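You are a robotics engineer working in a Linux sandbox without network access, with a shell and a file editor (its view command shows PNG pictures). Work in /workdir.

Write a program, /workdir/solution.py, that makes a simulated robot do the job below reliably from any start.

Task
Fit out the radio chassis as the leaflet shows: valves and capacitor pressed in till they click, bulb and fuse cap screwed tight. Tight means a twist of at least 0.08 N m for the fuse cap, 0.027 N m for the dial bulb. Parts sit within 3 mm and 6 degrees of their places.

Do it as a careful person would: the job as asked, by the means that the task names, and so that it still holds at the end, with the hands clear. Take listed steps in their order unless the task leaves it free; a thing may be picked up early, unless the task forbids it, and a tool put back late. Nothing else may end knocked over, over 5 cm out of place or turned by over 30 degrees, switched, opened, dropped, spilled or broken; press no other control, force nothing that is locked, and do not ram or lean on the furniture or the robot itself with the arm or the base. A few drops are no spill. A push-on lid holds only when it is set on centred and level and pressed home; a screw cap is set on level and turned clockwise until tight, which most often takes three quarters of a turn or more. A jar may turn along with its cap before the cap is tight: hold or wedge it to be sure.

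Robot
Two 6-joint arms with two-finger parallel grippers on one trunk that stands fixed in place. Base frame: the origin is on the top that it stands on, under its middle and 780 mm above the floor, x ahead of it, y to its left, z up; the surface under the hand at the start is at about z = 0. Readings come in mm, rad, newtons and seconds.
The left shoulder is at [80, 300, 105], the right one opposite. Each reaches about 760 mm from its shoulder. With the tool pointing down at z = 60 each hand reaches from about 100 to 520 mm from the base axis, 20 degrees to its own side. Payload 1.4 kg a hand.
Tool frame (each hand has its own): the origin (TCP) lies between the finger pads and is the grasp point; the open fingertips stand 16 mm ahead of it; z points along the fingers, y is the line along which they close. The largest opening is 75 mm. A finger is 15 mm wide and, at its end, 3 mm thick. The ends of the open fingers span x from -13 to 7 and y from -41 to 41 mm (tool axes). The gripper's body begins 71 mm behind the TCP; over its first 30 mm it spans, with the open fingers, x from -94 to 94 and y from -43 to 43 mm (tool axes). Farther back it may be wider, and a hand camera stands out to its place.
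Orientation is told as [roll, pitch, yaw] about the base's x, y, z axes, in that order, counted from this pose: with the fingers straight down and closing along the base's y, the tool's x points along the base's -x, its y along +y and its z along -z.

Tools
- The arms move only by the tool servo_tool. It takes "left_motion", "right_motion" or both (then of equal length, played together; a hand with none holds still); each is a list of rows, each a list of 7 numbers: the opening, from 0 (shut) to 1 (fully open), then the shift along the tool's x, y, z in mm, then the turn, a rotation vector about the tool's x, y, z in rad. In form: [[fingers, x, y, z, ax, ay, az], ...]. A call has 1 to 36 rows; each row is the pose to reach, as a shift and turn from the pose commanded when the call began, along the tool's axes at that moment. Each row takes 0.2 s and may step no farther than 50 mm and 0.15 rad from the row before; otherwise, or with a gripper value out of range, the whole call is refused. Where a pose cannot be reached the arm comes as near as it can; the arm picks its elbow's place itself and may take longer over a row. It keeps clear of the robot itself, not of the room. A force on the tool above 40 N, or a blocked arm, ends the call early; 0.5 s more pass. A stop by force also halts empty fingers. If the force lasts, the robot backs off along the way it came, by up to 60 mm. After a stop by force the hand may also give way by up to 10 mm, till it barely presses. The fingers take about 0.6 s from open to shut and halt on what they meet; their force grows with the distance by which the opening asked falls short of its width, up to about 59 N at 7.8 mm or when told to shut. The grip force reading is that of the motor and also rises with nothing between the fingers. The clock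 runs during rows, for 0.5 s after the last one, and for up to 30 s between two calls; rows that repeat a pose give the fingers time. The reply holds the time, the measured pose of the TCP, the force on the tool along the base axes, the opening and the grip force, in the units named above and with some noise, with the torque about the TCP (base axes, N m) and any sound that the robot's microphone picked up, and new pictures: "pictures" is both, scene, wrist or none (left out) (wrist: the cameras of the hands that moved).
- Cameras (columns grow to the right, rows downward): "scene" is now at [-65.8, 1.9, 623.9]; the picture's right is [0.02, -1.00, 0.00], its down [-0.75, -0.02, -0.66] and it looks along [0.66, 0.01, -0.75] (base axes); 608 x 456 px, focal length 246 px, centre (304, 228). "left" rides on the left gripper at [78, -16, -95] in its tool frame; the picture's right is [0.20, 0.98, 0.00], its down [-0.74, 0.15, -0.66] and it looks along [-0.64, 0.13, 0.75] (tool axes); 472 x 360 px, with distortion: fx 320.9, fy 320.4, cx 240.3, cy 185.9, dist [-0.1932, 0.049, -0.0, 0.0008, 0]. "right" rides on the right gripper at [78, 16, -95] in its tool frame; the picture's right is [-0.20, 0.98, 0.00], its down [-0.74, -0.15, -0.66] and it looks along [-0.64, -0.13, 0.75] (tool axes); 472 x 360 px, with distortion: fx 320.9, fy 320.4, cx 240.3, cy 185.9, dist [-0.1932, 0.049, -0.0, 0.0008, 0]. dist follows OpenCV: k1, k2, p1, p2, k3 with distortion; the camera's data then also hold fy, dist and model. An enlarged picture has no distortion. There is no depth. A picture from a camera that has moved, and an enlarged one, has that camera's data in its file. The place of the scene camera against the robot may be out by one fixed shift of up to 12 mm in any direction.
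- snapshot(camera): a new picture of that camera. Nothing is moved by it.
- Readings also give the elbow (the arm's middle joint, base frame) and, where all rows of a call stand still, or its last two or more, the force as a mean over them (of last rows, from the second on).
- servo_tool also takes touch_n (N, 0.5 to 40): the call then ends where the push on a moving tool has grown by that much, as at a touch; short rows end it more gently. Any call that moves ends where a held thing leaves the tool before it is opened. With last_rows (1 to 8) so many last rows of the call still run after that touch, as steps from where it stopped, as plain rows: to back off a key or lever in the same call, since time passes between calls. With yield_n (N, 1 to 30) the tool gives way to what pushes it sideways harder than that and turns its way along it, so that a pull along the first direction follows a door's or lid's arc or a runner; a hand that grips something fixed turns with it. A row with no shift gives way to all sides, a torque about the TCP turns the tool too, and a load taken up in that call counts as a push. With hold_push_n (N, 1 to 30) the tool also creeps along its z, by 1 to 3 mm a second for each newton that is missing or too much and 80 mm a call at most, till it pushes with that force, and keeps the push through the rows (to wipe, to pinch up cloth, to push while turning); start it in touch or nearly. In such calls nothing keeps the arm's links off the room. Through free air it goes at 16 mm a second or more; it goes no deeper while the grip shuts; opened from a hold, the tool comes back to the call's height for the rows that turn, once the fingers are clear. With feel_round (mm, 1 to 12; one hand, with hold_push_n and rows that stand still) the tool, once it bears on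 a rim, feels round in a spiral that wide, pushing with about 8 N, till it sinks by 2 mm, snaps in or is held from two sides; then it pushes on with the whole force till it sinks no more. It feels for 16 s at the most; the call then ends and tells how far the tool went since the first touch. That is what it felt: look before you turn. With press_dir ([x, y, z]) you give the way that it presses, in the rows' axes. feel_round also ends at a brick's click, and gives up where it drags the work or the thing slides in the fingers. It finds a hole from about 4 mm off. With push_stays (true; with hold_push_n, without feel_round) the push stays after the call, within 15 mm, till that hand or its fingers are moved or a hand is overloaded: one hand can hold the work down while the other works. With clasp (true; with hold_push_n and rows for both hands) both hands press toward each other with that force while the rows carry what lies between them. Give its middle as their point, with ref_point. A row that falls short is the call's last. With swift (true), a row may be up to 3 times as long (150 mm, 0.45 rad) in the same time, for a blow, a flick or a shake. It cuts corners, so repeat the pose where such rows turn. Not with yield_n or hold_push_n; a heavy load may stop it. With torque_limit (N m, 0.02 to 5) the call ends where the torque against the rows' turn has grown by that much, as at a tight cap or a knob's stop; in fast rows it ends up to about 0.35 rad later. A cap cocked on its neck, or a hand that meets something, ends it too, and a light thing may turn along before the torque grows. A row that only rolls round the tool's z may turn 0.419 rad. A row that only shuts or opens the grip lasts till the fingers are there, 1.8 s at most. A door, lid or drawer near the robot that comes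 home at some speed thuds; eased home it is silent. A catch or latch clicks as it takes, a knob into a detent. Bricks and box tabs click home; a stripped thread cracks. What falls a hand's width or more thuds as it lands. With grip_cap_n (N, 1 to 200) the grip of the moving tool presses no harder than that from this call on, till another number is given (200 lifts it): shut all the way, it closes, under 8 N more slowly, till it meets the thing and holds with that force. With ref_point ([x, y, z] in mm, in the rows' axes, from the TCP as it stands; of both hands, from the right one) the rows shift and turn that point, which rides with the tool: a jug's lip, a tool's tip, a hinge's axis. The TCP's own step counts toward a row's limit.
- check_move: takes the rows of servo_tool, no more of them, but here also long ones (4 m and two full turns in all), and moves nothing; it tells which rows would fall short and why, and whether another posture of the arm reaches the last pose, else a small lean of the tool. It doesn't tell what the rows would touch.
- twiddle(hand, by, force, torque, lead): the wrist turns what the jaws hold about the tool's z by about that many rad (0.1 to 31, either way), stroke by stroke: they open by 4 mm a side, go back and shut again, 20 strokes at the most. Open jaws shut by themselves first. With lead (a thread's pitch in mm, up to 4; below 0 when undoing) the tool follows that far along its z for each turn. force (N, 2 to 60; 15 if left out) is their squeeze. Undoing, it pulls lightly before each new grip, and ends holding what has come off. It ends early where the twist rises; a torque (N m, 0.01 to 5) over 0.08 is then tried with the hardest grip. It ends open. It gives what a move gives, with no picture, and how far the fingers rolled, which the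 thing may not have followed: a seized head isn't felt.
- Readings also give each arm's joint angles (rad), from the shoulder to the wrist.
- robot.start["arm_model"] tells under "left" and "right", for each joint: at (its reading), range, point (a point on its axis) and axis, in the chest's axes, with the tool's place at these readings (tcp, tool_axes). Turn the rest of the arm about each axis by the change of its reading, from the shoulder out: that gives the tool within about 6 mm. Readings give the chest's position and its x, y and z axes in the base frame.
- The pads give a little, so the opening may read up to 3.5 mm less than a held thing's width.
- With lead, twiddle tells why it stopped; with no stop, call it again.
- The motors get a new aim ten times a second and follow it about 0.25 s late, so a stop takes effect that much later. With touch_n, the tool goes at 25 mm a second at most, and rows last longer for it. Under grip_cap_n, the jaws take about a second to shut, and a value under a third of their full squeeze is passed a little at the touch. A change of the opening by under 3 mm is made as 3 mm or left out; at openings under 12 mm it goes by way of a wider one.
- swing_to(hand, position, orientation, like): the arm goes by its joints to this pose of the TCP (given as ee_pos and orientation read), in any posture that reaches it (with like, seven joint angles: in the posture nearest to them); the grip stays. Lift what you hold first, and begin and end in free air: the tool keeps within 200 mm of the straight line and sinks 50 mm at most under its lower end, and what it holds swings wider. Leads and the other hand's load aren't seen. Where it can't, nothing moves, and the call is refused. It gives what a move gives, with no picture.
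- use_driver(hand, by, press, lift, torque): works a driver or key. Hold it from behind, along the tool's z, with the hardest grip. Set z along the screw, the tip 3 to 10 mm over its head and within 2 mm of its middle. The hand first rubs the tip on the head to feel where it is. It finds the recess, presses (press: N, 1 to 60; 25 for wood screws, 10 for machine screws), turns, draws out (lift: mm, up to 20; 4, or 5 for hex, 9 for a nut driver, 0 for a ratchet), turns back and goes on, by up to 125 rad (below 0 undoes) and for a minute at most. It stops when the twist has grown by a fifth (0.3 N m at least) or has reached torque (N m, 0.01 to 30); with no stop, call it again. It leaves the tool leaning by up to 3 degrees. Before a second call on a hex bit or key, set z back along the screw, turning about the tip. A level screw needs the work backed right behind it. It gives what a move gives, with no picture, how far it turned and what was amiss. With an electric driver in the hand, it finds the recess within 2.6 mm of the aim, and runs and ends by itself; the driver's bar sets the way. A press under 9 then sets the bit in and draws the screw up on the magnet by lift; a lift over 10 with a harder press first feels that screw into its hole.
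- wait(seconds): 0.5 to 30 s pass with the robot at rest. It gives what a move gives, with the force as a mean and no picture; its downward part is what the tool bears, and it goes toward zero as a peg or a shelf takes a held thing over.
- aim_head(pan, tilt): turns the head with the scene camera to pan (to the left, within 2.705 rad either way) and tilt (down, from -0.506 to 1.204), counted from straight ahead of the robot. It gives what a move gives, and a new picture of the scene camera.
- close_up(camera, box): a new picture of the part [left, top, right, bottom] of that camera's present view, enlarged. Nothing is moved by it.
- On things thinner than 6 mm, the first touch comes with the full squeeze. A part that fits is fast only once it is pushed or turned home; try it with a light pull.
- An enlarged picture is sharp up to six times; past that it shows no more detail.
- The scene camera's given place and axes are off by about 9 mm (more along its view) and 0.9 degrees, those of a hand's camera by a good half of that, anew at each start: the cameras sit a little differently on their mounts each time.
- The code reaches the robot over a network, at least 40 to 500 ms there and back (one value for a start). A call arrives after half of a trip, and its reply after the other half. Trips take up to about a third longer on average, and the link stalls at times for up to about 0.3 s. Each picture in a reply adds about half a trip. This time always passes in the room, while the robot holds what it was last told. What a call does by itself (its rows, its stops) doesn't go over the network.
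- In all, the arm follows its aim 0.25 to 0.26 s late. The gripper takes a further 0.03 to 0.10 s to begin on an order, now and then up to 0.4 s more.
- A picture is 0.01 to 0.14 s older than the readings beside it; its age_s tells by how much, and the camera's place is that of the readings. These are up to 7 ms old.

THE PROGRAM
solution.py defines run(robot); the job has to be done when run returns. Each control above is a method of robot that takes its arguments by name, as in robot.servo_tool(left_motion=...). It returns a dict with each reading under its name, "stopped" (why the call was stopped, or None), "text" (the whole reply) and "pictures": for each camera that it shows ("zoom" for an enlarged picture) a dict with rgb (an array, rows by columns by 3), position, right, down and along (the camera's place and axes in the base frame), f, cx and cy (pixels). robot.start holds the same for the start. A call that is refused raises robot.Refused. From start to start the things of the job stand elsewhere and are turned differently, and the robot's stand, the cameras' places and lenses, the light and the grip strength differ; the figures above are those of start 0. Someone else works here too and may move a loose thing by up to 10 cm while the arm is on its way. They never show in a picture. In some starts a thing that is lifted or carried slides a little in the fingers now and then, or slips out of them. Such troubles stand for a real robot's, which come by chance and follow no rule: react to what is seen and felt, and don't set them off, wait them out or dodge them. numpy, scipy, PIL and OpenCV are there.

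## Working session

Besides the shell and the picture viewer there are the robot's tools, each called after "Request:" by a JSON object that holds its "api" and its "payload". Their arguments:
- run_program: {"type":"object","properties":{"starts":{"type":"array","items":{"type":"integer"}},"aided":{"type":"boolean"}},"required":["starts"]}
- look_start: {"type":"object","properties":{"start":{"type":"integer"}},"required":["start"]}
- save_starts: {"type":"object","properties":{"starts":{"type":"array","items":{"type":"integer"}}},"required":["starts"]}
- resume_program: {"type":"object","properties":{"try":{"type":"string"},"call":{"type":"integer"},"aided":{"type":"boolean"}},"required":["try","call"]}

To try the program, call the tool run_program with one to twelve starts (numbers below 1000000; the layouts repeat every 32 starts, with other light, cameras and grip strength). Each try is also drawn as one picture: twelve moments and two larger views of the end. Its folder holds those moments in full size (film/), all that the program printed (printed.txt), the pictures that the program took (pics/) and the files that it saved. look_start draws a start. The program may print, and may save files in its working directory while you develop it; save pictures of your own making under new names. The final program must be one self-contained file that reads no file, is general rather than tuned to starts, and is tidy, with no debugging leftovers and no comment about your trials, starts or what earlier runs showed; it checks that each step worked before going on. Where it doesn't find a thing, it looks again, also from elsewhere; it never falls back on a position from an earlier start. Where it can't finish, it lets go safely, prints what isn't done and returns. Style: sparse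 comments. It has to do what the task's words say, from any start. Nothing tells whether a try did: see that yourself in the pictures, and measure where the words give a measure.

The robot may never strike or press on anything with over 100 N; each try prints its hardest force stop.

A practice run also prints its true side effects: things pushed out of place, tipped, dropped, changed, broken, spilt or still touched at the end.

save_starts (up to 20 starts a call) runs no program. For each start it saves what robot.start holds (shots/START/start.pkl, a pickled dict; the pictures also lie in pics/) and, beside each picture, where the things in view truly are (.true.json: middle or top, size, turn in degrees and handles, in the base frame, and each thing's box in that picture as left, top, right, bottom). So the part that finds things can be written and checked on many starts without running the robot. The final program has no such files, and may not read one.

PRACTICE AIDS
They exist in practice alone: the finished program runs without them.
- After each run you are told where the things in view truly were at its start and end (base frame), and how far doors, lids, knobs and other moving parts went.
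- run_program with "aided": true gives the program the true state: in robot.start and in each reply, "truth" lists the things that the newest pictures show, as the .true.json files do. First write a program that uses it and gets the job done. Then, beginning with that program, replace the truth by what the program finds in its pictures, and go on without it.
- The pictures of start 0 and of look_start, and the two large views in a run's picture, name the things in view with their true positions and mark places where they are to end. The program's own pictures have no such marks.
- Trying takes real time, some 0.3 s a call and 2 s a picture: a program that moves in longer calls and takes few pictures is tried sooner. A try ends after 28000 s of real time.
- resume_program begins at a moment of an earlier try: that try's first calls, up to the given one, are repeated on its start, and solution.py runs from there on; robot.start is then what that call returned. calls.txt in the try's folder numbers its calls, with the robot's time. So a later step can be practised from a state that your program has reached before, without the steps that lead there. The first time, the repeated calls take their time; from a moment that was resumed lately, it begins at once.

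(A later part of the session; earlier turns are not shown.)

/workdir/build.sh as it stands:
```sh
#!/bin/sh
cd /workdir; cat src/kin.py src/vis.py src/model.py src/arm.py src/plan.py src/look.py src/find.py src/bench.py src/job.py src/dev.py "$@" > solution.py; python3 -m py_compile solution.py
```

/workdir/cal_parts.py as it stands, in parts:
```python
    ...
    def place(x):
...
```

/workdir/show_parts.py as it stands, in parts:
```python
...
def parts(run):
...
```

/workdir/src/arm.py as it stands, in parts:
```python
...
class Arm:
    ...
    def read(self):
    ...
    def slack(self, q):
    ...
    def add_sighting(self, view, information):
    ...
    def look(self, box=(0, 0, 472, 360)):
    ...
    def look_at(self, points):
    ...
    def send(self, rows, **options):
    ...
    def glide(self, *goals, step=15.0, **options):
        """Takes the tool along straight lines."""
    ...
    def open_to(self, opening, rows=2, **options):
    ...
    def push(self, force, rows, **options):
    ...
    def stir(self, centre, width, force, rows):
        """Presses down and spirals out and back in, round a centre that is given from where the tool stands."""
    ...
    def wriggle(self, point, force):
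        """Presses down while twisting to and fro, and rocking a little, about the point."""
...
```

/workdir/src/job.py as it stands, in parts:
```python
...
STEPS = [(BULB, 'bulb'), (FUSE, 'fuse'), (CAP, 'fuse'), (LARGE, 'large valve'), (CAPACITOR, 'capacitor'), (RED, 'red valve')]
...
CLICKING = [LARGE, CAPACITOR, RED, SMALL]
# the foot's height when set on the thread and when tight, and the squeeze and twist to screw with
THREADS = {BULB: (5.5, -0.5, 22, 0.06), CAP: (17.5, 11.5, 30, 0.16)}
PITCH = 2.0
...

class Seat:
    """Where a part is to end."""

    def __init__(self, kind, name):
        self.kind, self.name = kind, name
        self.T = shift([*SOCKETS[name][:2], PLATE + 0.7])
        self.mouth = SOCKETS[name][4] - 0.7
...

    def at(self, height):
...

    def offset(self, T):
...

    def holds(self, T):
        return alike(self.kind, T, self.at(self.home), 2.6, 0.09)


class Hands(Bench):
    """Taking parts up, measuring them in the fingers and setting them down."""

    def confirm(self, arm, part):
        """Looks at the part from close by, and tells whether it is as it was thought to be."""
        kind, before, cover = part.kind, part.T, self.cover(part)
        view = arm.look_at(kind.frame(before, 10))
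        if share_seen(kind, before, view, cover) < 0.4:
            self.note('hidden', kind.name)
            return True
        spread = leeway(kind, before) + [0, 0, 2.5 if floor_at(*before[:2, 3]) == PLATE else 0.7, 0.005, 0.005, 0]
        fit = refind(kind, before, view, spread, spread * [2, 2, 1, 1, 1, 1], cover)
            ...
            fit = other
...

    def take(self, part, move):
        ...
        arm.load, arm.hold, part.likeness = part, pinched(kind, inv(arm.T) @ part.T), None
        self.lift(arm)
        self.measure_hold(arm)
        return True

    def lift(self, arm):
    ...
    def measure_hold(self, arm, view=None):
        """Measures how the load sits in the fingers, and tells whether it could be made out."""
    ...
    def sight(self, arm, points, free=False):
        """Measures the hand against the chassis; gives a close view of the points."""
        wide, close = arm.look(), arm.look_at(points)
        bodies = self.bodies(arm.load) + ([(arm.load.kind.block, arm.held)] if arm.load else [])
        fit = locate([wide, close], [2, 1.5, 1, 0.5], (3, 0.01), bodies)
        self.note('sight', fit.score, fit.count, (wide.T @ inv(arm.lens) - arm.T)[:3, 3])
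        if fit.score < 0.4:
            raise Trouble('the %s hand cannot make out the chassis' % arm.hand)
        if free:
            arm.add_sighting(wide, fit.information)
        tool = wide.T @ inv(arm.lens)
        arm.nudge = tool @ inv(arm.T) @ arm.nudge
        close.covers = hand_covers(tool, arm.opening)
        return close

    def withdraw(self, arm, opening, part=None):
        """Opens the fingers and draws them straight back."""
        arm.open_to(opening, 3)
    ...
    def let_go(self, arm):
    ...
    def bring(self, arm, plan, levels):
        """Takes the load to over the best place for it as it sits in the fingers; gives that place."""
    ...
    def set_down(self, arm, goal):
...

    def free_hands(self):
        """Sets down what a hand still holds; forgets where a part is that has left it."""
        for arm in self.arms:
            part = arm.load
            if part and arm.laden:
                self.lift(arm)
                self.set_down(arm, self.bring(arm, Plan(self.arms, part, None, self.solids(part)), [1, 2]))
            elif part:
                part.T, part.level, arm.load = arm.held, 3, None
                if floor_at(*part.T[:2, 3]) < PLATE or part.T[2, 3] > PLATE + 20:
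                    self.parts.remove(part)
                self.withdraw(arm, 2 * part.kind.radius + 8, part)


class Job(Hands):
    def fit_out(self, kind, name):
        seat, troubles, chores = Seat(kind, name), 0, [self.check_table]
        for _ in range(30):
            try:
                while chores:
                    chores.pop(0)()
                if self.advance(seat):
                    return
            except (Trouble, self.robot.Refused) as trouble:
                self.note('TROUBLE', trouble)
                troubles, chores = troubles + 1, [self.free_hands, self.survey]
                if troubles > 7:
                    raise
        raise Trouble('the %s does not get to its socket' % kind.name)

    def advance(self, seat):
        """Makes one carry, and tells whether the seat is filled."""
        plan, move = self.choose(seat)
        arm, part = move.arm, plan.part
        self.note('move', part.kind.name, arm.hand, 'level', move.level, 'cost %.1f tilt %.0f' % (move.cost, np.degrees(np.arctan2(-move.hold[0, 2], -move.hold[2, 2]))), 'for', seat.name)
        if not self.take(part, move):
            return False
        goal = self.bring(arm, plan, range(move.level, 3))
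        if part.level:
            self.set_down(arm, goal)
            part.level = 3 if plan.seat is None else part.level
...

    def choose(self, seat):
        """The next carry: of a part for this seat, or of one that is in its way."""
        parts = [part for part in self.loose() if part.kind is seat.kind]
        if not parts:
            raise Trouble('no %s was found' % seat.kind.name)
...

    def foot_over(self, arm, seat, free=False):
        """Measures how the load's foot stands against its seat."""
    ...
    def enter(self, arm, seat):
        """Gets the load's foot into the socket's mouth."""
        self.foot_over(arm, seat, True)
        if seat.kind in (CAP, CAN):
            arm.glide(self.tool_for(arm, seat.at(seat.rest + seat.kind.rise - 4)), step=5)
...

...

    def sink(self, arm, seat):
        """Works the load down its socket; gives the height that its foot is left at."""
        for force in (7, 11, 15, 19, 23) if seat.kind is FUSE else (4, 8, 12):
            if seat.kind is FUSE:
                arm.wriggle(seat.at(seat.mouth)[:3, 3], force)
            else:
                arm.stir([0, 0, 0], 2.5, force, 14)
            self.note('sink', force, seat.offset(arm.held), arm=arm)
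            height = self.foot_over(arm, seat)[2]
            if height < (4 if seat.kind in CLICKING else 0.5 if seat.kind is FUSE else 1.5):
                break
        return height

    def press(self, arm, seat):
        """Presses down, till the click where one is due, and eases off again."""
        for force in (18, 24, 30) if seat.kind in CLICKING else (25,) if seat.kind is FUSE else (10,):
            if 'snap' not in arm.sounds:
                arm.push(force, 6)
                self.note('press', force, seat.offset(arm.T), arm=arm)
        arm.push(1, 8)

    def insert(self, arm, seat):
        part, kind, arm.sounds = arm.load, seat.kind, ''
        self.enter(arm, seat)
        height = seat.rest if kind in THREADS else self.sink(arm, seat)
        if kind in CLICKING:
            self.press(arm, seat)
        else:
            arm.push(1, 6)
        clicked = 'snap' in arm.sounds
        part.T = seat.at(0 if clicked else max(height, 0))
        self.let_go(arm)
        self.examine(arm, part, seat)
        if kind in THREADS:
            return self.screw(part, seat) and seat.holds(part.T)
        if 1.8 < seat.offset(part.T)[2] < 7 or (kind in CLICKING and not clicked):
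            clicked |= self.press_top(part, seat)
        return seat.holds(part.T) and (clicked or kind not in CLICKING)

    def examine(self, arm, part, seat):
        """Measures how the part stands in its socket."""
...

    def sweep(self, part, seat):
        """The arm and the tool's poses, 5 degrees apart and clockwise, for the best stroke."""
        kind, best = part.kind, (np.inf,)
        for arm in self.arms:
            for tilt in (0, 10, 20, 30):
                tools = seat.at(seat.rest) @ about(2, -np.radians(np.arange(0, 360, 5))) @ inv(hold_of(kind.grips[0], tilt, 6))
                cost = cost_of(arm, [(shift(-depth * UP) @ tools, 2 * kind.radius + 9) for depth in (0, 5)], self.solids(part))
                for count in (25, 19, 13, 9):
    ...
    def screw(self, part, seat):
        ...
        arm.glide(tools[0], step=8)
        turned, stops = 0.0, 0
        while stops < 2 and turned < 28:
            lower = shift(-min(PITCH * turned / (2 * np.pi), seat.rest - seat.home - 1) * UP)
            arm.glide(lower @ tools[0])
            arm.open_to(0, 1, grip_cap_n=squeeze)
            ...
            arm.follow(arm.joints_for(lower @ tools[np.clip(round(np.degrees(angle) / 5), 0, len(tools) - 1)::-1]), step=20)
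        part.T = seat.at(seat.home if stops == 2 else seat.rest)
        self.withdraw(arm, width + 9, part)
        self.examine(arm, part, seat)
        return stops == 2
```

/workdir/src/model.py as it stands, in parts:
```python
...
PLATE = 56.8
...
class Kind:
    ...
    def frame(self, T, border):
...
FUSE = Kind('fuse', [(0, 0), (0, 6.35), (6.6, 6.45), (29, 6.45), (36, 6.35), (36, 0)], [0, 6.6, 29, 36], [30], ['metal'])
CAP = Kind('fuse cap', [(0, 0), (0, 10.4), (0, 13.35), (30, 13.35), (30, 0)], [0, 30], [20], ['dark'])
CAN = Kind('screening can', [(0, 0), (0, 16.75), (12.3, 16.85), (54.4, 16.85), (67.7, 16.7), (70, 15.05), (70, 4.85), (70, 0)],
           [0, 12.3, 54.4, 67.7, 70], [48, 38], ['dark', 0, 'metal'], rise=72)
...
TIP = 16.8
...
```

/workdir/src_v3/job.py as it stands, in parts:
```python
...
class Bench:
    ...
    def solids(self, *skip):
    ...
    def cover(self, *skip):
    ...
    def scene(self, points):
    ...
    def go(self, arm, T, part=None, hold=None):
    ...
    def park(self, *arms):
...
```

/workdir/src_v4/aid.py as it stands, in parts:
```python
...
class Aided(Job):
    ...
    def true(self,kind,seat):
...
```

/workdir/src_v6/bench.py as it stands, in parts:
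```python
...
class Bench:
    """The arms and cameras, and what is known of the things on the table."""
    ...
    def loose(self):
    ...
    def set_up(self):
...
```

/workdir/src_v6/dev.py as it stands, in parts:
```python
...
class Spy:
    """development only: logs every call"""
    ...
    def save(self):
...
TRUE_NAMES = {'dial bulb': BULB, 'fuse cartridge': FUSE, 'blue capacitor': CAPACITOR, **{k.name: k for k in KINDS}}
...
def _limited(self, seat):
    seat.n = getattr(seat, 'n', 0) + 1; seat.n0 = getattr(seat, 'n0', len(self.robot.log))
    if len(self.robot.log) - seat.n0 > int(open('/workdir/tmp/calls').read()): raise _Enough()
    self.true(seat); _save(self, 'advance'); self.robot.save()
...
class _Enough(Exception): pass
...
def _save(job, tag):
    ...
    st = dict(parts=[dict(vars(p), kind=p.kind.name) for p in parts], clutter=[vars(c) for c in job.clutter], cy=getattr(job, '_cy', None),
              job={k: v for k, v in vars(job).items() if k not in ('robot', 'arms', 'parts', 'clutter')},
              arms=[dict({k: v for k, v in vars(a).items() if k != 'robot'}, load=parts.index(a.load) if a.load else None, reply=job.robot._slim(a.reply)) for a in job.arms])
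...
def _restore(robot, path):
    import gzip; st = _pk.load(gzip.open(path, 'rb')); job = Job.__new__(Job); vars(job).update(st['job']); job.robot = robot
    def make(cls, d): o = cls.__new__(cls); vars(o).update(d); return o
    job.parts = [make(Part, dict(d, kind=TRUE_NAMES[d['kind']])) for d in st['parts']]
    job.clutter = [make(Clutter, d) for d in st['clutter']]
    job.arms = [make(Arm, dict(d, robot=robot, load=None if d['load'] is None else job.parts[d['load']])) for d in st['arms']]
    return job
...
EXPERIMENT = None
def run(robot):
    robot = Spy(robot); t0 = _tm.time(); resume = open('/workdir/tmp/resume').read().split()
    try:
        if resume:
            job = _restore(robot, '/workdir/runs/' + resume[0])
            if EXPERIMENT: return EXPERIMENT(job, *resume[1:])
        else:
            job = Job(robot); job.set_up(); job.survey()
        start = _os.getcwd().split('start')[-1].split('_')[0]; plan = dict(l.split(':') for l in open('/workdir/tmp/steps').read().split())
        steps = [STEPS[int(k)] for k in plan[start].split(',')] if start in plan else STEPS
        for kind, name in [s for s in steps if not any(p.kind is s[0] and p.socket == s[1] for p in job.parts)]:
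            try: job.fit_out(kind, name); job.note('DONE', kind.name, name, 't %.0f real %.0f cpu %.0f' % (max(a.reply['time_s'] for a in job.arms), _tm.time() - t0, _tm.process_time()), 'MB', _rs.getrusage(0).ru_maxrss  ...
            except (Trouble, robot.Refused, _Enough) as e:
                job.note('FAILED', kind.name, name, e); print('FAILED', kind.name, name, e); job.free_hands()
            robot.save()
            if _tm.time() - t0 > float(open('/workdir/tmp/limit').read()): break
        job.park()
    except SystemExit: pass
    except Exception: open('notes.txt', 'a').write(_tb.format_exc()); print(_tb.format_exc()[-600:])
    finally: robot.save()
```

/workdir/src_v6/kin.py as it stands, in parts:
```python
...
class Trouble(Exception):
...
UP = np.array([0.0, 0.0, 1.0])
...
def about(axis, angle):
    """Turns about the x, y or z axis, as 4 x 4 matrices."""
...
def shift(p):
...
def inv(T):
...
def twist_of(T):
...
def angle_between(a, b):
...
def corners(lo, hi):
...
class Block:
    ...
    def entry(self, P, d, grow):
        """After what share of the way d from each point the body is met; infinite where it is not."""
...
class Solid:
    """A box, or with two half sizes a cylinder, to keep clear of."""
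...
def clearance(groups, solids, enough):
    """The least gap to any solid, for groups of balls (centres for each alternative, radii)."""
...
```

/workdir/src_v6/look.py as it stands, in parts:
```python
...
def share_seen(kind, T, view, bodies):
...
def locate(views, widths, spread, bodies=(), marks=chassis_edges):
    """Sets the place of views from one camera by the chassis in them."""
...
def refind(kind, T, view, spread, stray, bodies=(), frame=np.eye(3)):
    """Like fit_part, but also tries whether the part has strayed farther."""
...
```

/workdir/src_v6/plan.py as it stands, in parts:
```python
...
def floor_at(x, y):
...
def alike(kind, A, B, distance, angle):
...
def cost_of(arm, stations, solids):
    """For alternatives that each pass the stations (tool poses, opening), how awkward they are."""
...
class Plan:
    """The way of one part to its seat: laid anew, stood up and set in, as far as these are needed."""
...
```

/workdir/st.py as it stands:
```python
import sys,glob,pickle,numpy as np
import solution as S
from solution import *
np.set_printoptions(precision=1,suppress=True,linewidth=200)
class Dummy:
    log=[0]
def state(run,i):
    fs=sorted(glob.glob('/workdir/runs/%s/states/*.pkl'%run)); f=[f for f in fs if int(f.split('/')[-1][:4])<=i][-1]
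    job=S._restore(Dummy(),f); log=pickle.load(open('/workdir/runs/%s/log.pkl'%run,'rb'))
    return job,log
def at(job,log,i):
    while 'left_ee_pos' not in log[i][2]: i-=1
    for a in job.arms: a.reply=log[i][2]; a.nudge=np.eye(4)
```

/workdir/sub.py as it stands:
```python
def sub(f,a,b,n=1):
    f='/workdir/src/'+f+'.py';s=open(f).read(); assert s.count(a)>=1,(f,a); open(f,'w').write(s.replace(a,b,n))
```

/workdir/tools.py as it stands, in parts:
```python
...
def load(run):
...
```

```bash
cd /workdir && cp -r src src_v7 && cat > e2.py <<'E'
from sub import sub
sub('kin','''class Trouble(Exception):
    pass
''','''class Trouble(Exception):
    """A step has not gone as it should."""


class Loosened(Trouble):
    """A part was heard to pop out of its socket."""
''')
# ---- arm
sub('arm',"self.grip, self.sounds = 1.0, ''","self.grip, self.clicked, self.barred = 1.0, False, []")
sub('arm','''        q = q - self.slack(np.array([0, 0.5, 1.3, 1.0, 0, 0]))
        return np.minimum(q - self.lo, self.hi - q).min(-1)
''','''        motors = q - self.slack(np.array([0, 0.5, 1.3, 1.0, 0, 0]))
        room = np.minimum(motors - self.lo, self.hi - motors).min(-1)
        for barred in self.barred:
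            room = np.where(np.abs(q - barred).max(-1) < 0.15, 0, room)
        return room
''')
sub('arm','''        self.sounds += ' '.join(line for line in self.reply['text'].splitlines() if line.startswith('heard'))
''','''        heard = ' '.join(line for line in self.reply['text'].splitlines() if line.startswith('heard'))
        self.clicked |= 'snap' in heard
        if 'pop' in heard:
            raise Loosened('a part has popped out of its socket')
''')
sub('arm','''            marks = np.r_[0.4 * marks[0], marks[:-1], marks[-1] - 0.3 * marks[0], marks[-1]]
''','''            marks = np.r_[marks[:-1], marks[-1] - 0.3 * marks[0], marks[-1]]
''')
sub('arm','''            back = inv(self.read)
            if self.send([[self.grip, *twist_of(back @ goals[k])] for k in chunk], **options)['stopped']:
                raise Trouble('the %s arm was stopped: %s' % (self.hand, self.reply['stopped']))
''','''            rows = [twist_of(inv(self.read) @ goals[k]) for k in chunk]
            self.send([[self.grip, *row] for row in [0.4 * rows[0]] * (len(rows) > 2) + rows], **options)
            if self.reply['stopped']:
                raise Trouble('the %s arm was stopped: %s' % (self.hand, self.reply['stopped']))
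            if 'out of reach' in self.reply['text']:
                self.barred.append(dense[-1])
                raise Trouble('the %s arm does not get there' % self.hand)
''')
sub('arm','''        groups.append((np.concatenate([elbow''','''        own = np.minimum(own, clearance(groups, [Solid(self.foot @ shift([0, 0, -105]), [92, 65])], enough))
        groups.append((np.concatenate([elbow''')
# ---- plan
sub('plan','''        self.kind, self.T, self.socket, self.level = kind, T, None, 3
''','''        self.kind, self.T, self.socket, self.home, self.level = kind, T, None, False, 3
''')
# ---- bench
sub('bench',"neck = Solid(self.stand @ shift([0, 0, 300]), [55, 300])","neck = Solid(self.stand @ shift([0, 0, 300]), [48, 300])")
sub('bench','''            part.likeness = stencil''','''            part.likeness = stencil''')
E
./py e2.py; python3 - <<'E'
import re
s=open('/workdir/src/job.py').read()
def rep(a,b):
    global s
    assert s.count(a)==1,(s.count(a),a)
    s=s.replace(a,b)
def between(a,b,new):
    global s
    i=s.index(a); j=s.index(b,i) if b else len(s)
    s=s[:i]+new+s[j:]
rep("CAP: (17.5, 11.5, 30, 0.16)}","CAP: (16.5, 10.5, 30, 0.16)}")
rep('''

class Seat:''','''# how a part may stand in its socket, and how it may be off when sunk too little or when knocked
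SEATED, RAISED, KNOCKED = [0.7, 0.7, 3, 0.02, 0.02, 0.02], [0.5, 0.5, 5, 0.02, 0.02, 0.01], [6, 6, 5, 0.25, 0.25, 0.1]


class Seat:''')
rep('''        self.kind, self.name = kind, name
''','''        self.kind, self.name, self.effort = kind, name, 0
''')
rep('''        return alike(self.kind, T, self.at(self.home), 2.6, 0.09)
''','''        return alike(self.kind, T, self.at(self.home), 2.6, 0.09)

    def takes(self, T):
        """Whether a part that stands so can be pressed or screwed home."""
        return alike(self.kind, T, self.at(self.home + 3), 5.5, 0.15)

    def wedges(self, T):
        """Whether a part that stands so would take the chassis along if it were lifted."""
        return self.kind is FUSE or (self.kind in THREADS and self.offset(T)[2] < self.rest - 2)
''')
rep('''        self.lift(arm)
        self.measure_hold(arm)
        return True
''','''        return True
''')
between('''        wide, close = arm.look(), arm.look_at(points)''','''        tool = wide.T @ inv(arm.lens)
        arm.nudge''','''        wide, close = arm.look(), arm.look_at(points)
        bodies, given, found = self.bodies(arm.load) + ([(arm.load.kind.block, arm.held)] if arm.load else []), wide.T, []
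        for start, coarse, spread in [(given, [], (3, 0.01)), (inv(arm.nudge) @ given, [6, 4, 3], (6, 0.02))]:
            wide.T = start
            found.append((locate([wide, close], coarse + [2, 1.5, 1, 0.5], spread, bodies), wide.T))
            if found[0][0].score > 0.65:
                break
        fit, wide.T = max(found, key=lambda entry: entry[0].score)
        close.T = wide.T
        self.note('sight', fit.score, fit.count, (wide.T @ inv(arm.lens) - arm.T)[:3, 3], 'tries', len(found))
        if fit.score < 0.4:
            raise Trouble('the %s hand cannot make out the chassis' % arm.hand)
        if free and fit.score > 0.55:
            arm.add_sighting(wide, fit.information)
''')
between('''    def free_hands(self):''','''    def choose(self, seat):''','''    def free_hands(self):
        """Sets down what a hand still holds, unless it stands in its socket; forgets where a part is that has left it."""
        for arm in self.arms:
            part = arm.load
            if part and arm.laden and (part.kind is CAN or not part.socket):
                part.socket = None
                self.lift(arm)
                self.set_down(arm, self.bring(arm, Plan(self.arms, part, None, self.solids(part)), [1, 2]))
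                part.level = 3
            elif part or arm.grip == 0:
                if part:
                    part.T, part.level, arm.load = arm.held, 3, None
                    if floor_at(*part.T[:2, 3]) < PLATE or part.T[2, 3] > PLATE + 20:
                        self.parts.remove(part)
                self.withdraw(arm, arm.opening + 9, part)

    def lower_loads(self):
        """Lowers what a hand still holds onto whatever is below it, and lets go."""
        for arm in self.arms:
            if arm.load:
                for _ in range(5 if arm.laden else 0):
                    arm.push(2, 25)
                self.let_go(arm)


class Job(Hands):
    def __init__(self, robot):
        super().__init__(robot)
        self.seats = [Seat(*step) for step in STEPS]
        self.setbacks = (Trouble, robot.Refused, np.linalg.LinAlgError)

    def part_in(self, seat):
        return next((part for part in self.parts if part.kind is seat.kind and part.socket == seat.name), None)

    def undone(self):
        return [seat for seat in self.seats if not (self.part_in(seat) and self.part_in(seat).home)]

    def uncovered(self):
        """The fitted parts that have no cap or can over them."""
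        return list({part.socket: part for part in map(self.part_in, self.seats) if part}.values())

    def fit_out(self):
        """Takes the steps in their order, and goes back to one whose part has come loose."""
        chores, seat = [self.survey, self.check_table], self.seats[0]
        while seat.effort < 40:
            try:
                while chores:
                    chores.pop(0)()
                if not self.undone():
                    return
                seat = self.undone()[0]
                seat.effort += 1
                if self.advance(seat):
                    self.note('DONE', seat.kind.name, seat.name)
                    chores = [self.check_table, self.inspect]
            except self.setbacks as trouble:
                self.note('TROUBLE', trouble)
                print('Setback with the %s: %s' % (seat.kind.name, trouble))
                seat.effort += 4
                chores = [self.free_hands, self.survey, self.check_table]
                for part in self.parts if isinstance(trouble, Loosened) else []:
                    part.doubted = True
        raise Trouble('the %s does not get home' % seat.kind.name)

    def inspect(self):
        """Doubts each fitted part that the scene camera does not show in its place."""
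        view = self.scene(corners([-80, -165, PLATE], [80, 165, 150]))
        locate([view], [2, 1, 0.5], (3, 0.005), self.bodies())
        for part in self.uncovered():
            if share_seen(part.kind, part.T, view, self.cover(part)) > 0.4:
                fit = refind(part.kind, part.T, view, SEATED, KNOCKED, self.cover(part))
                self.note('inspect', part.kind.name, part.socket, fit.score, fit.count, ((fit.T - part.T) @ part.kind.middle)[:3, 3], angle_between(fit.T[:3, 2], part.T[:3, 2]))
                part.home &= fit.score > 0.4 and alike(part.kind, fit.T, part.T, 5, 0.15)

    def stand_down(self):
        for chore in (self.free_hands, self.lower_loads, self.park):
            try:
                chore()
            except self.setbacks as trouble:
                print('Setback in standing down: %s' % trouble)

    def advance(self, seat):
        """Makes one carry, or one try at getting home what stands in the socket; tells whether the step is done."""
        part = self.part_in(seat)
        if part and part.kind is not FUSE:
            part.home = seat.takes(part.T) and (self.screw if part.kind in THREADS else self.press_top)(part, seat)
            if not part.home and not seat.wedges(part.T):
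                self.note('NOT HOME')
                part.socket = None
            return part.home
        plan, move = self.choose(seat)
        arm, part = move.arm, plan.part
        self.note('move', part.kind.name, arm.hand, 'level', move.level, 'cost %.1f tilt %.0f' % (move.cost, np.degrees(np.arctan2(-move.hold[0, 2], -move.hold[2, 2]))), 'for', seat.name)
        if not self.take(part, move):
            return False
        if not part.socket:
            self.lift(arm)
            self.measure_hold(arm)
            goal = self.bring(arm, plan, range(move.level, 3))
            if part.level:
                self.set_down(arm, goal)
                part.level = 3 if plan.seat is None else part.level
                return False
            self.enter(arm, seat)
        part.socket = seat.name
        part.home = self.insert(arm, seat)
        return part.home

''')
rep('''        parts = [part for part in self.loose() if part.kind is seat.kind]
''','''        parts = [part for part in self.parts if part.kind is seat.kind and part.socket in (None, seat.name)]
''')
rep('''        self.foot_over(arm, seat, True)
        if seat.kind in (CAP, CAN):''','''        arm.clicked = False
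        self.foot_over(arm, seat, True)
        if seat.kind in (CAP, CAN):''')
between('''    def sink(self, arm, seat):''','''    def sweep(self, part, seat):''','''    def sink(self, arm, seat):
        """Works the load down its socket."""
        if seat.kind is FUSE:
            for force in (7, 11, 15, 19, 23):
                if seat.offset(arm.held)[2] > -0.8:
                    arm.wriggle(seat.at(seat.mouth)[:3, 3], force)
                    self.note('sink', force, seat.offset(arm.held), arm=arm)
        elif seat.kind not in THREADS:
            for force in (4, 8, 12):
                arm.stir([0, 0, 0], 2.5, force, 14)
                self.note('sink', force, seat.offset(arm.held), arm=arm)
                if self.foot_over(arm, seat)[2] < (4 if seat.kind in CLICKING else 1.5):
                    break

    def press(self, arm, forces):
        """Presses down harder and harder, till a click."""
        for force in forces:
            if not arm.clicked:
                arm.push(force, 6)
                self.note('press', force, arm=arm)

    def insert(self, arm, seat):
        """Takes the load down its socket and lets go; tells whether it is home."""
        part, kind = arm.load, seat.kind
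        self.sink(arm, seat)
        height = seat.rest if kind in THREADS else max(seat.offset(arm.held)[2], 0)
        if kind in CLICKING:
            self.press(arm, (18, 24, 30))
        arm.push(1, 8)
        part.T = seat.at(0 if arm.clicked else height)
        self.let_go(arm)
        self.examine(arm, part, seat)
        return seat.holds(part.T) and (arm.clicked if kind in CLICKING else kind not in THREADS and seat.offset(part.T)[2] < 1.5)

    def examine(self, arm, part, seat):
        """Measures how the part stands in its socket."""
        kind, T = part.kind, seat.at(seat.offset(part.T)[2])
        view = self.sight(arm, kind.frame(T, 12), True)
        fit = refind(kind, T, view, SEATED, RAISED, self.cover(part))
        if fit.score < 0.55:
            fit = refind(kind, fit.T, view, SEATED, KNOCKED, self.cover(part))
        self.note('EXAMINE', fit.score, fit.count, seat.offset(fit.T), fit.T[:2, 2], self.true(seat), draw=(view, kind, fit.T))
        if fit.score < 0.45:
            self.parts.remove(part)
            raise Trouble('the %s did not stay in its socket' % kind.name)
        part.T = fit.T

    def press_top(self, part, seat):
        """Presses the part down with the tips of shut fingers, and tells whether it is home."""
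        kind, top = part.kind, seat.at(part.kind.length)
        tools = np.vstack([top @ about(2, np.arange(24) * np.pi / 12) @ about(1, -np.pi - np.radians(tilt)) @ shift([-x, 0, -TIP])
                           for tilt, x in [(0, 4), (10, 1), (20, -2), (30, -4)]])
        stations = [(shift(height * UP) @ tools, 0) for height in (0, 25)]
        costs = np.array([cost_of(arm, stations, self.solids(part)) for arm in self.arms]) + np.repeat([0.3, 0, 0.3, 0.8], 24)
        if np.isinf(costs.min()):
            raise Trouble('the %s cannot be pressed' % kind.name)
        arm, tool = self.arms[costs.min(1).argmin()], tools[costs.min(0).argmin()]
        self.park(self.arms[arm.side > 0])
        arm.open_to(0, 1, grip_cap_n=20)
        self.go(arm, shift(25 * UP) @ tool)
        self.examine(arm, part, seat)
        if not seat.takes(part.T):
            return False
        height, arm.clicked = seat.offset(part.T)[2], False
        arm.glide(shift((height + 8) * UP) @ tool, step=5)
        arm.glide(shift((height + 2) * UP) @ tool, step=3)
        self.press(arm, (4, 18, 24, 30) if kind in CLICKING else (4, 10))
        arm.push(1, 8)
        part.T = seat.at(0)
        arm.glide(shift(25 * UP) @ arm.T)
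        self.examine(arm, part, seat)
        arm.open_to(20)
        return seat.holds(part.T) and (arm.clicked or kind not in CLICKING or seat.offset(part.T)[2] < 1)

''')
rep('''                tools = seat.at(seat.rest) @ about(2''','''                tools = seat.at(seat.offset(part.T)[2] + 0.5) @ about(2''')
rep('''for depth in (0, 5)], self.solids(part))''','''for depth in (0, left)], self.solids(part))''')
rep('''        kind, best = part.kind, (np.inf,)
''','''        kind, best, left = part.kind, (np.inf,), seat.offset(part.T)[2] - seat.home
''')
between('''        turned, stops = 0.0, 0''','''            arm.glide(lower @ tools[0])''','''        turned, stops, height = 0.0, 0, seat.offset(part.T)[2]
        while stops < 2 and turned < 28:
            lower = shift(-min(PITCH * turned / (2 * np.pi), height - seat.home) * UP)
            part.T = lower @ seat.at(height)
''')
rep('''        part.T = seat.at(seat.home if stops == 2 else seat.rest)
''','')
rep('''        return stops == 2''','''        return stops == 2 and seat.holds(part.T)''')
rep('''                for part in self.parts if isinstance(trouble, Loosened) else []:
                    part.doubted = True
''','''                if isinstance(trouble, Loosened):
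                    chores.insert(1, self.doubt_clicks)
''')
rep('''    def inspect(self):''','''    def doubt_clicks(self):
        for part in self.uncovered():
            part.home &= part.kind not in CLICKING

    def inspect(self):''')
open('/workdir/src/job.py','w').write(s)
E
W=150 ./n.sh 019_start33 'FOOT|press|sink' | awk '$1>380 && $1<700' | sed 's/| F.*heard/heard/; s/| F.*//' | grep -B1 press | head -40
```

```text
390 FOOT [-0.04 -0.24 0.63] [-0. -0.] true [-0.9 -1.2 1. ] -116.0 0
391 press 18 [-1.66 1.07 56.08] 
392 press 24 [-2.46 0.98 53.94] heard: snap
--
445 FOOT [ 0.16 -0.14 1.06] [-0.01 -0.02] true [-0.9 0.2 0.5] -39.0 1
446 press 18 [-0.63 -3.19 50.87] heard: snap
--
478 FOOT [0.52 0.24 0.88] [-0. -0.01] true [0.1 0.6 1. ] -82.0 0
479 press 18 [-1.95 -0.8 49.5 ] 
480 press 24 [-2.44 -0.81 47.8 ] heard: snap
--
546 FOOT [ 0.2 -0.47 0.53] [-0.02 0.01] true [-0.5 -0.8 0.5] -1.0 1
547 press 18 [-1.98 1.61 45.78] 
548 press 24 [-1.77 1.32 43.92] heard: snap
--
611 FOOT [-0.2 -0.02 1.07] [-0.02 -0. ] true [-0.5 -0. 0.5] 13.0 0
612 press 18 [-1.32 0.15 45.16] 
613 press 24 [-1.41 0.13 43.35] heard: snap
--
675 FOOT [-0.39 0.06 1.2 ] [-0.02 0. ] true [-0.5 0.7 0.5] -115.0 0
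676 press 18 [-1.89 -0.26 45.28] 
677 press 24 [-2.27 -0.38 42.18] heard: snap
```

```bash
cd /workdir && grep -h 'press' runs/01[5-9]*/notes.txt | grep snap | awk '{print $3}' | sort | uniq -c; cat > e3.py <<'E'
from sub import sub
sub('job','''        self.press(arm, (4, 18, 24, 30) if kind in CLICKING else (4, 10))
        arm.push(1, 8)
        part.T = seat.at(0)
''','''        self.press(arm, (4, 18, 24, 30, 34) if kind in CLICKING else (4, 10))
        arm.push(1, 8)
        borne, part.T = np.linalg.norm((arm.T - tool)[:3, 3]) < 7, seat.at(0)
''')
sub('job',"return seat.holds(part.T) and (arm.clicked or kind not in CLICKING or seat.offset(part.T)[2] < 1)","return seat.holds(part.T) and (arm.clicked or borne)")
s=open('src/dev.py').read()
i=s.index('def run(robot):')
s=s[:i]+'''def run(robot):
    robot = Spy(robot); t0 = _tm.time(); resume = open('/workdir/tmp/resume').read().split(); Job.t0 = t0
    try:
        if resume:
            job = _restore(robot, '/workdir/runs/' + resume[0])
            if EXPERIMENT: return EXPERIMENT(job, *resume[1:])
        else:
            job = Job(robot); job.set_up()
        start = _os.getcwd().split('start')[-1].split('_')[0]; plan = dict(l.split(':') for l in open('/workdir/tmp/steps').read().split())
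        if start in plan: job.seats = [job.seats[int(k)] for k in plan[start].split(',')]
        try: job.fit_out()
        except (Trouble, _Enough) as e: job.note('FAILED', e); print('FAILED', e)
        job.stand_down()
        job.note('END', 't %.0f real %.0f cpu %.0f' % (max(a.reply['time_s'] for a in job.arms), _tm.time() - t0, _tm.process_time()), 'MB', _rs.getrusage(0).ru_maxrss // 1024)
        for seat in job.undone(): print('not done', seat.kind.name, seat.name)
    except SystemExit: pass
    except Exception: open('notes.txt', 'a').write(_tb.format_exc()); print(_tb.format_exc()[-600:])
    finally: robot.save()
'''
s=s.replace("raise _Enough()","raise _Enough('calls')\n    if _tm.time() - Job.t0 > float(open('/workdir/tmp/limit').read()): raise _Enough('time')")
s=s.replace("if k not in ('robot', 'arms', 'parts', 'clutter')}","if k not in ('robot', 'arms', 'parts', 'clutter', 'seats', 'setbacks')}")
s=s.replace("job.robot = robot\n","job.robot = robot\n    job.seats = [Seat(*step) for step in STEPS]; job.setbacks = (Trouble, robot.Refused, np.linalg.LinAlgError)\n")
s=s.replace("make(Part, dict(d, kind=TRUE_NAMES[d['kind']]))","make(Part, {'home': bool(d['socket']), **d, 'kind': TRUE_NAMES[d['kind']]})")
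s=s.replace("make(Arm, dict(d, robot=robot,","make(Arm, dict({'barred': [], 'clicked': False, **d}, robot=robot,")
open('src/dev.py','w').write(s)
E
./py e3.py; ./build.sh; sed -i 's/class Dummy:/class Dummy:\n    Refused=KeyError/' st.py; cat > t6.py <<'E'
from st import *
import time
Bench.note=lambda *a,**k:None
for run in sys.argv[1:]:
    out=[]
    for f in sorted(glob.glob('runs/%s/states/*advance.pkl'%run)):
        job=S._restore(Dummy(),f); seat=job.undone()[0]; t=time.time()
        try:
            plan,m=job.choose(seat); s='%s%s %s L%d c%.1f t%.0f'%('' if plan.seat is not None else 'CLEAR ',plan.part.kind.name[:6],m.arm.hand[0],m.level,m.cost,np.degrees(np.arctan2(-m.hold[0,2],-m.hold[2,2])))
        except Trouble as e: s='FAIL %s'%e
        out.append('%s:%s (%.0fs)'%(f.split('/')[-1][:4],s,time.time()-t))
    print(run,' | '.join(out),flush=True)
E
(./py t6.py 019_start32 019_start33 019_start41 > tmp/o1 &  ./py t6.py 019_start43 019_start44 019_start45 > tmp/o2; wait); cat tmp/o1 tmp/o2
```

```text
     10 18
     44 24
019_start32 0086:CLEAR red va r L1 c0.1 t20 (1s) | 0100:bulb r L2 c10.4 t-80 (1s) | 0115:bulb r L1 c4.6 t62 (1s) | 0131:bulb r L0 c0.3 t20 (0s) | 0231:fuse r L0 c4.2 t20 (0s) | 0265:fuse c r L0 c0.4 t20 (0s) | 0369:large  l L0 c0.1 t20 (0s) | 0402:capaci r L1 c4.7 t-48 (1s) | 0417:capaci l L0 c0.6 t20 (0s) | 0453:red va r L0 c0.2 t20 (0s) | 0487:small  l L1 c4.8 t-48 (3s) | 0502:small  l L0 c0.1 t20 (0s) | 0535:small  l L2 c9.7 t100 (2s) | 0550:small  r L1 c4.6 t-48 (1s) | 0567:small  l L0 c0.1 t20 (0s) | 0602:small  l L2 c12.5 t-90 (1s) | 0617:small  l L1 c4.3 t-48 (1s) | 0632:small  l L0 c0.1 t20 (0s) | 0666:screen l L0 c0.3 t20 (2s) | 0706:screen r L0 c0.6 t30 (2s) | 0746:screen l L2 c6.7 t-90 (1s) | 0760:screen l L1 c3.3 t-48 (1s) |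 0775:screen r L0 c0.2 t20 (0s) | 0808:copper r L0 c0.7 t20 (0s) | 0841:silver l L1 c4.3 t55 (1s) | 0858:silver l L0 c0.5 t20 (0s)
019_start33 0085:bulb r L2 c11.5 t-80 (1s) | 0100:bulb r L1 c4.8 t62 (0s) | 0116:bulb r L0 c0.4 t20 (0s) | 0216:fuse r L2 c17.0 t-80 (1s) | 0231:fuse r L0 c2.5 t10 (0s) | 0266:fuse c r L0 c0.9 t20 (0s) | 0367:large  l L0 c0.5 t30 (0s) | 0400:capaci r L2 c8.7 t90 (1s) | 0415:capaci r L0 c0.9 t30 (0s) | 0455:red va r L0 c0.2 t20 (0s) | 0488:small  l L2 c9.2 t90 (3s) | 0503:small  r L1 c4.7 t-48 (1s) | 0521:small  l L0 c0.1 t20 (0s) | 0556:small  l L2 c10.1 t-70 (2s) | 0571:small  l L1 c4.4 t-48 (1s) | 0586:small  r L0 c0.1 t20 (0s) | 0621:small  r L2 c10.3 t-80 (1s) | 0636:small  r L1 c4.8 t55 (1s) | 0651:small  r L0 c0.2 t20 (0s) | 0685:screen l L0 c0.3 t20 (1s) | 0716:screen r L0 c0.7 t20 (0s) | 0747:screen r L0 c0.8 t30 (0s) | 0779:copper r L0 c0.6 t20 (0s) | 0811:silver l L0 c0.5 t20 (0s)
019_start41 0086:bulb r L2 c8.5 t100 (1s) | 0130:bulb r L2 c8.8 t100 (1s) | 0144:bulb l L1 c4.5 t70 (1s) | 0160:bulb r L0 c0.4 t20 (0s) | 0257:fuse r L0 c2.8 t10 (0s) | 0294:fuse c r L1 c6.8 t70 (0s) | 0310:fuse c r L0 c0.9 t20 (0s) | 0312:fuse c l L2 c14.2 t-110 (1s) | 0316:fuse c r L0 c0.8 t20 (0s) | 0320:fuse c l L2 c14.1 t-110 (1s) | 0337:fuse c l L1 c5.8 t70 (1s) | 0353:fuse c r L0 c0.9 t20 (0s) | 0462:large  l L0 c0.2 t20 (0s) | 0497:capaci r L1 c6.4 t55 (1s) | 0512:capaci r L0 c0.9 t30 (0s) | 0551:red va r L0 c0.2 t20 (0s) | 0584:small  l L1 c4.4 t55 (3s) | 0600:small  l L0 c0.1 t20 (0s) | 0632:small  l L1 c9.1 t-48 (2s) | 0650:small  l L0 c0.1 t20 (0s) | 0683:small  l L1 c8.9 t55 (1s) | 0700:small  r L0 c0.1 t20 (0s) | 0735:screen l L0 c0.3 t20 (1s) | 0766:screen l L0 c0.5 t20 (0s) | 0797:screen r L0 c1.1 t30 (0s) | 0864:copper r L2 c7.7 t110 (1s)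 | 0879:copper l L1 c4.5 t-48 (1s) | 0897:copper r L0 c0.5 t20 (0s) | 0931:silver l L0 c0.5 t20 (0s)
019_start43 0079:bulb r L1 c6.2 t70 (0s) | 0094:bulb r L0 c0.3 t20 (0s) | 0194:fuse r L0 c3.2 t20 (0s) | 0228:fuse c r L1 c7.6 t70 (0s) | 0244:fuse c r L0 c1.0 t20 (0s) | 0246:fuse c r L2 c14.0 t-125 (1s) | 0261:fuse c r L1 c5.7 t70 (0s) | 0278:fuse c r L0 c1.0 t20 (0s) | 0379:large  l L0 c0.6 t30 (0s) | 0412:capaci r L2 c8.5 t110 (1s) | 0455:capaci r L2 c7.7 t100 (1s) | 0470:capaci l L1 c4.4 t-48 (1s) | 0524:capaci l L1 c5.0 t-48 (1s) | 0542:capaci r L0 c1.1 t30 (0s) | 0546:capaci r L0 c1.1 t30 (0s) | 0595:capaci r L0 c1.2 t30 (0s) | 0634:red va r L0 c0.2 t20 (0s) | 0667:small  l L1 c7.0 t-55 (2s) | 0682:small  l L0 c0.1 t20 (0s) | 0716:small  l L2 c9.1 t-90 (1s) | 0731:small  l L1 c4.5 t-48 (1s) | 0746:small  r L0 c0.1 t20 (0s) | 0781:CLEAR silver l L1 c0.4 t20 (1s) | 0795:small  l L1 c6.5 t-55 (1s) | 0810:small  r L0 c0.1 t20 (0s) | 0847:screen l L0 c0.6 t20 (1s) | 0878:screen r L0 c0.6 t20 (1s) | 0909:screen l L2 c6.7 t110 (1s) | 0924:screen r L1 c3.8 t-48 (1s) | 0985:screen r L0 c0.4 t20 (0s) | 1016:copper r L1 c5.5 t-48 (1s) | 1031:copper r L0 c0.6 t20 (0s) | 1103:copper r L0 c0.6 t20 (0s) | 1134:silver l L0 c0.5 t20 (0s)
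019_start44 0080:bulb r L1 c5.1 t70 (1s) | 0095:bulb r L0 c0.3 t20 (0s) | 0191:fuse r L0 c2.7 t20 (0s) | 0222:fuse c r L0 c0.5 t20 (0s) | 0324:large  l L0 c0.4 t20 (0s) | 0357:capaci r L1 c5.1 t-48 (1s) | 0372:capaci r L0 c1.0 t30 (0s) | 0406:red va r L0 c0.2 t20 (0s) | 0439:small  r L1 c5.0 t-48 (3s) | 0455:small  l L0 c0.1 t20 (0s) | 0490:small  l L2 c9.4 t100 (2s) | 0504:small  r L1 c4.7 t-48 (1s) | 0521:small  r L0 c0.1 t20 (0s) | 0555:small  l L2 c9.5 t-80 (1s) | 0572:small  l L1 c4.6 t-48 (1s) | 0587:small  r L0 c0.1 t20 (0s) | 0621:screen l L0 c0.4 t20 (1s) | 0652:screen r L0 c0.7 t30 (0s) | 0719:screen l L0 c1.4 t40 (0s) | 0750:copper r L2 c7.6 t110 (1s) | 0765:copper l L1 c4.3 t-48 (1s) | 0783:copper r L0 c0.4 t20 (0s) | 0817:silver l L0 c0.8 t20 (0s)
019_start45 0085:bulb r L1 c7.3 t70 (0s) | 0100:bulb r L0 c0.4 t20 (0s) | 0197:fuse r L0 c2.8 t20 (0s) | 0231:fuse c r L0 c0.5 t20 (0s) | 0274:fuse c r L0 c0.5 t20 (0s) | 0376:large  l L0 c0.2 t20 (0s) | 0409:capaci r L2 c7.6 t-90 (1s) | 0425:capaci r L1 c3.7 t-48 (1s) | 0440:capaci l L0 c0.5 t20 (0s) | 0473:red va r L0 c0.3 t20 (0s) | 0506:small  l L1 c6.8 t-55 (3s) | 0567:small  l L0 c0.4 t20 (2s) | 0602:small  l L2 c9.4 t-100 (2s) | 0617:small  l L1 c4.7 t-48 (1s) | 0632:small  r L0 c0.2 t20 (0s) | 0666:small  l L2 c10.4 t-100 (1s) | 0681:small  l L1 c4.6 t-48 (1s) | 0696:small  r L0 c0.1 t20 (0s) | 0731:screen l L0 c0.3 t20 (0s) | 0762:screen r L0 c0.7 t30 (0s) | 0802:screen l L0 c0.9 t30 (0s) | 0852:copper l L1 c4.5 t-48 (1s) | 0868:copper l L0 c0.5 t20 (0s) | 0902:silver l L2 c7.9 t110 (1s) | 0917:silver r L1 c4.5 t-48 (1s) | 0937:silver l L0 c0.7 t20 (0s) | 0941:silver l L0 c0.7 t20 (0s)
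```

```bash
cd /workdir && ls && ls src tmp && wc -l src/*.py && cat tmp/steps tmp/calls tmp/limit tmp/resume; cat build.sh; ls runs | tail -20
```

```text
__pycache__
build.sh
cal2.py
cal3.py
cal_chassis.py
cal_coil.py
cal_dome.py
cal_dome2.py
cal_dome3.py
cal_fing.py
cal_fing2.py
cal_fing3.py
cal_parts.py
cal_parts2.py
chs.py
data.py
dump.py
e1.py
e2.py
e3.py
exp1.py
exp10.py
exp11.py
exp2.py
exp3.py
exp4.py
exp5.py
exp6.py
exp7.py
exp8.py
exp9.py
exp_b.py
exp_base.py
f.sh
layouts.py
lib.py
lib_old.py
mont.py
n.sh
pics
py
recs.py
runs
shots
show_parts.py
solution.py
src
src_old
src_v2
src_v3
src_v4
src_v5
src_v6
src_v7
st.py
start0
sub.py
t1.py
t2.py
t3.py
t4.py
t5.py
t6.py
t_chassis.py
t_col.py
t_find.py
t_gt.py
t_land.py
t_plan.py
t_survey.py
tmp
tools.py
v.py
src:
arm.py
bench.py
dev.py
find.py
job.py
kin.py
look.py
model.py
plan.py
vis.py

tmp:
a.png
a.py
b.png
b.py
c.png
calls
cand_010_start32.pkl
cand_010_start34.pkl
cand_010_start35.pkl
cand_010_start38.pkl
cl_32.png
cl_33.png
cl_34.png
cl_35.png
cl_36.png
cl_37.png
cl_38.png
cl_39.png
col.pkl
f1.txt
f2.txt
fric.py
gt_010_start32.png
gt_010_start33.png
gt_010_start34.png
gt_010_start35.png
gt_010_start36.png
gt_010_start37.png
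gt_010_start38.png
gt_010_start39.png
limit
loc.pkl
loc2.pkl
m.png
m1.png
m2.png
m3.png
mode
o1
o2
p1.txt
p2.txt
pfit.pkl
resume
sol_011.py
steps
v.py
w0.png
w1.png
w2.png
w3.png
w4.png
w5.png
w6.png
   279 src/arm.py
   159 src/bench.py
    95 src/dev.py
   266 src/find.py
   461 src/job.py
   156 src/kin.py
    88 src/look.py
   195 src/model.py
   224 src/plan.py
   219 src/vis.py
  2142 total
300
7000
#!/bin/sh
cd /workdir; cat src/kin.py src/vis.py src/model.py src/arm.py src/plan.py src/look.py src/find.py src/bench.py src/job.py src/dev.py "$@" > solution.py; python3 -m py_compile solution.py
016_start39
016_start40
017_start35
017_start36
017_start39
017_start40
018_start35
018_start36
018_start39
018_start40
019_start32
019_start33
019_start34
019_start41
019_start42
019_start43
019_start44
019_start45
020_start32
021_start32
```

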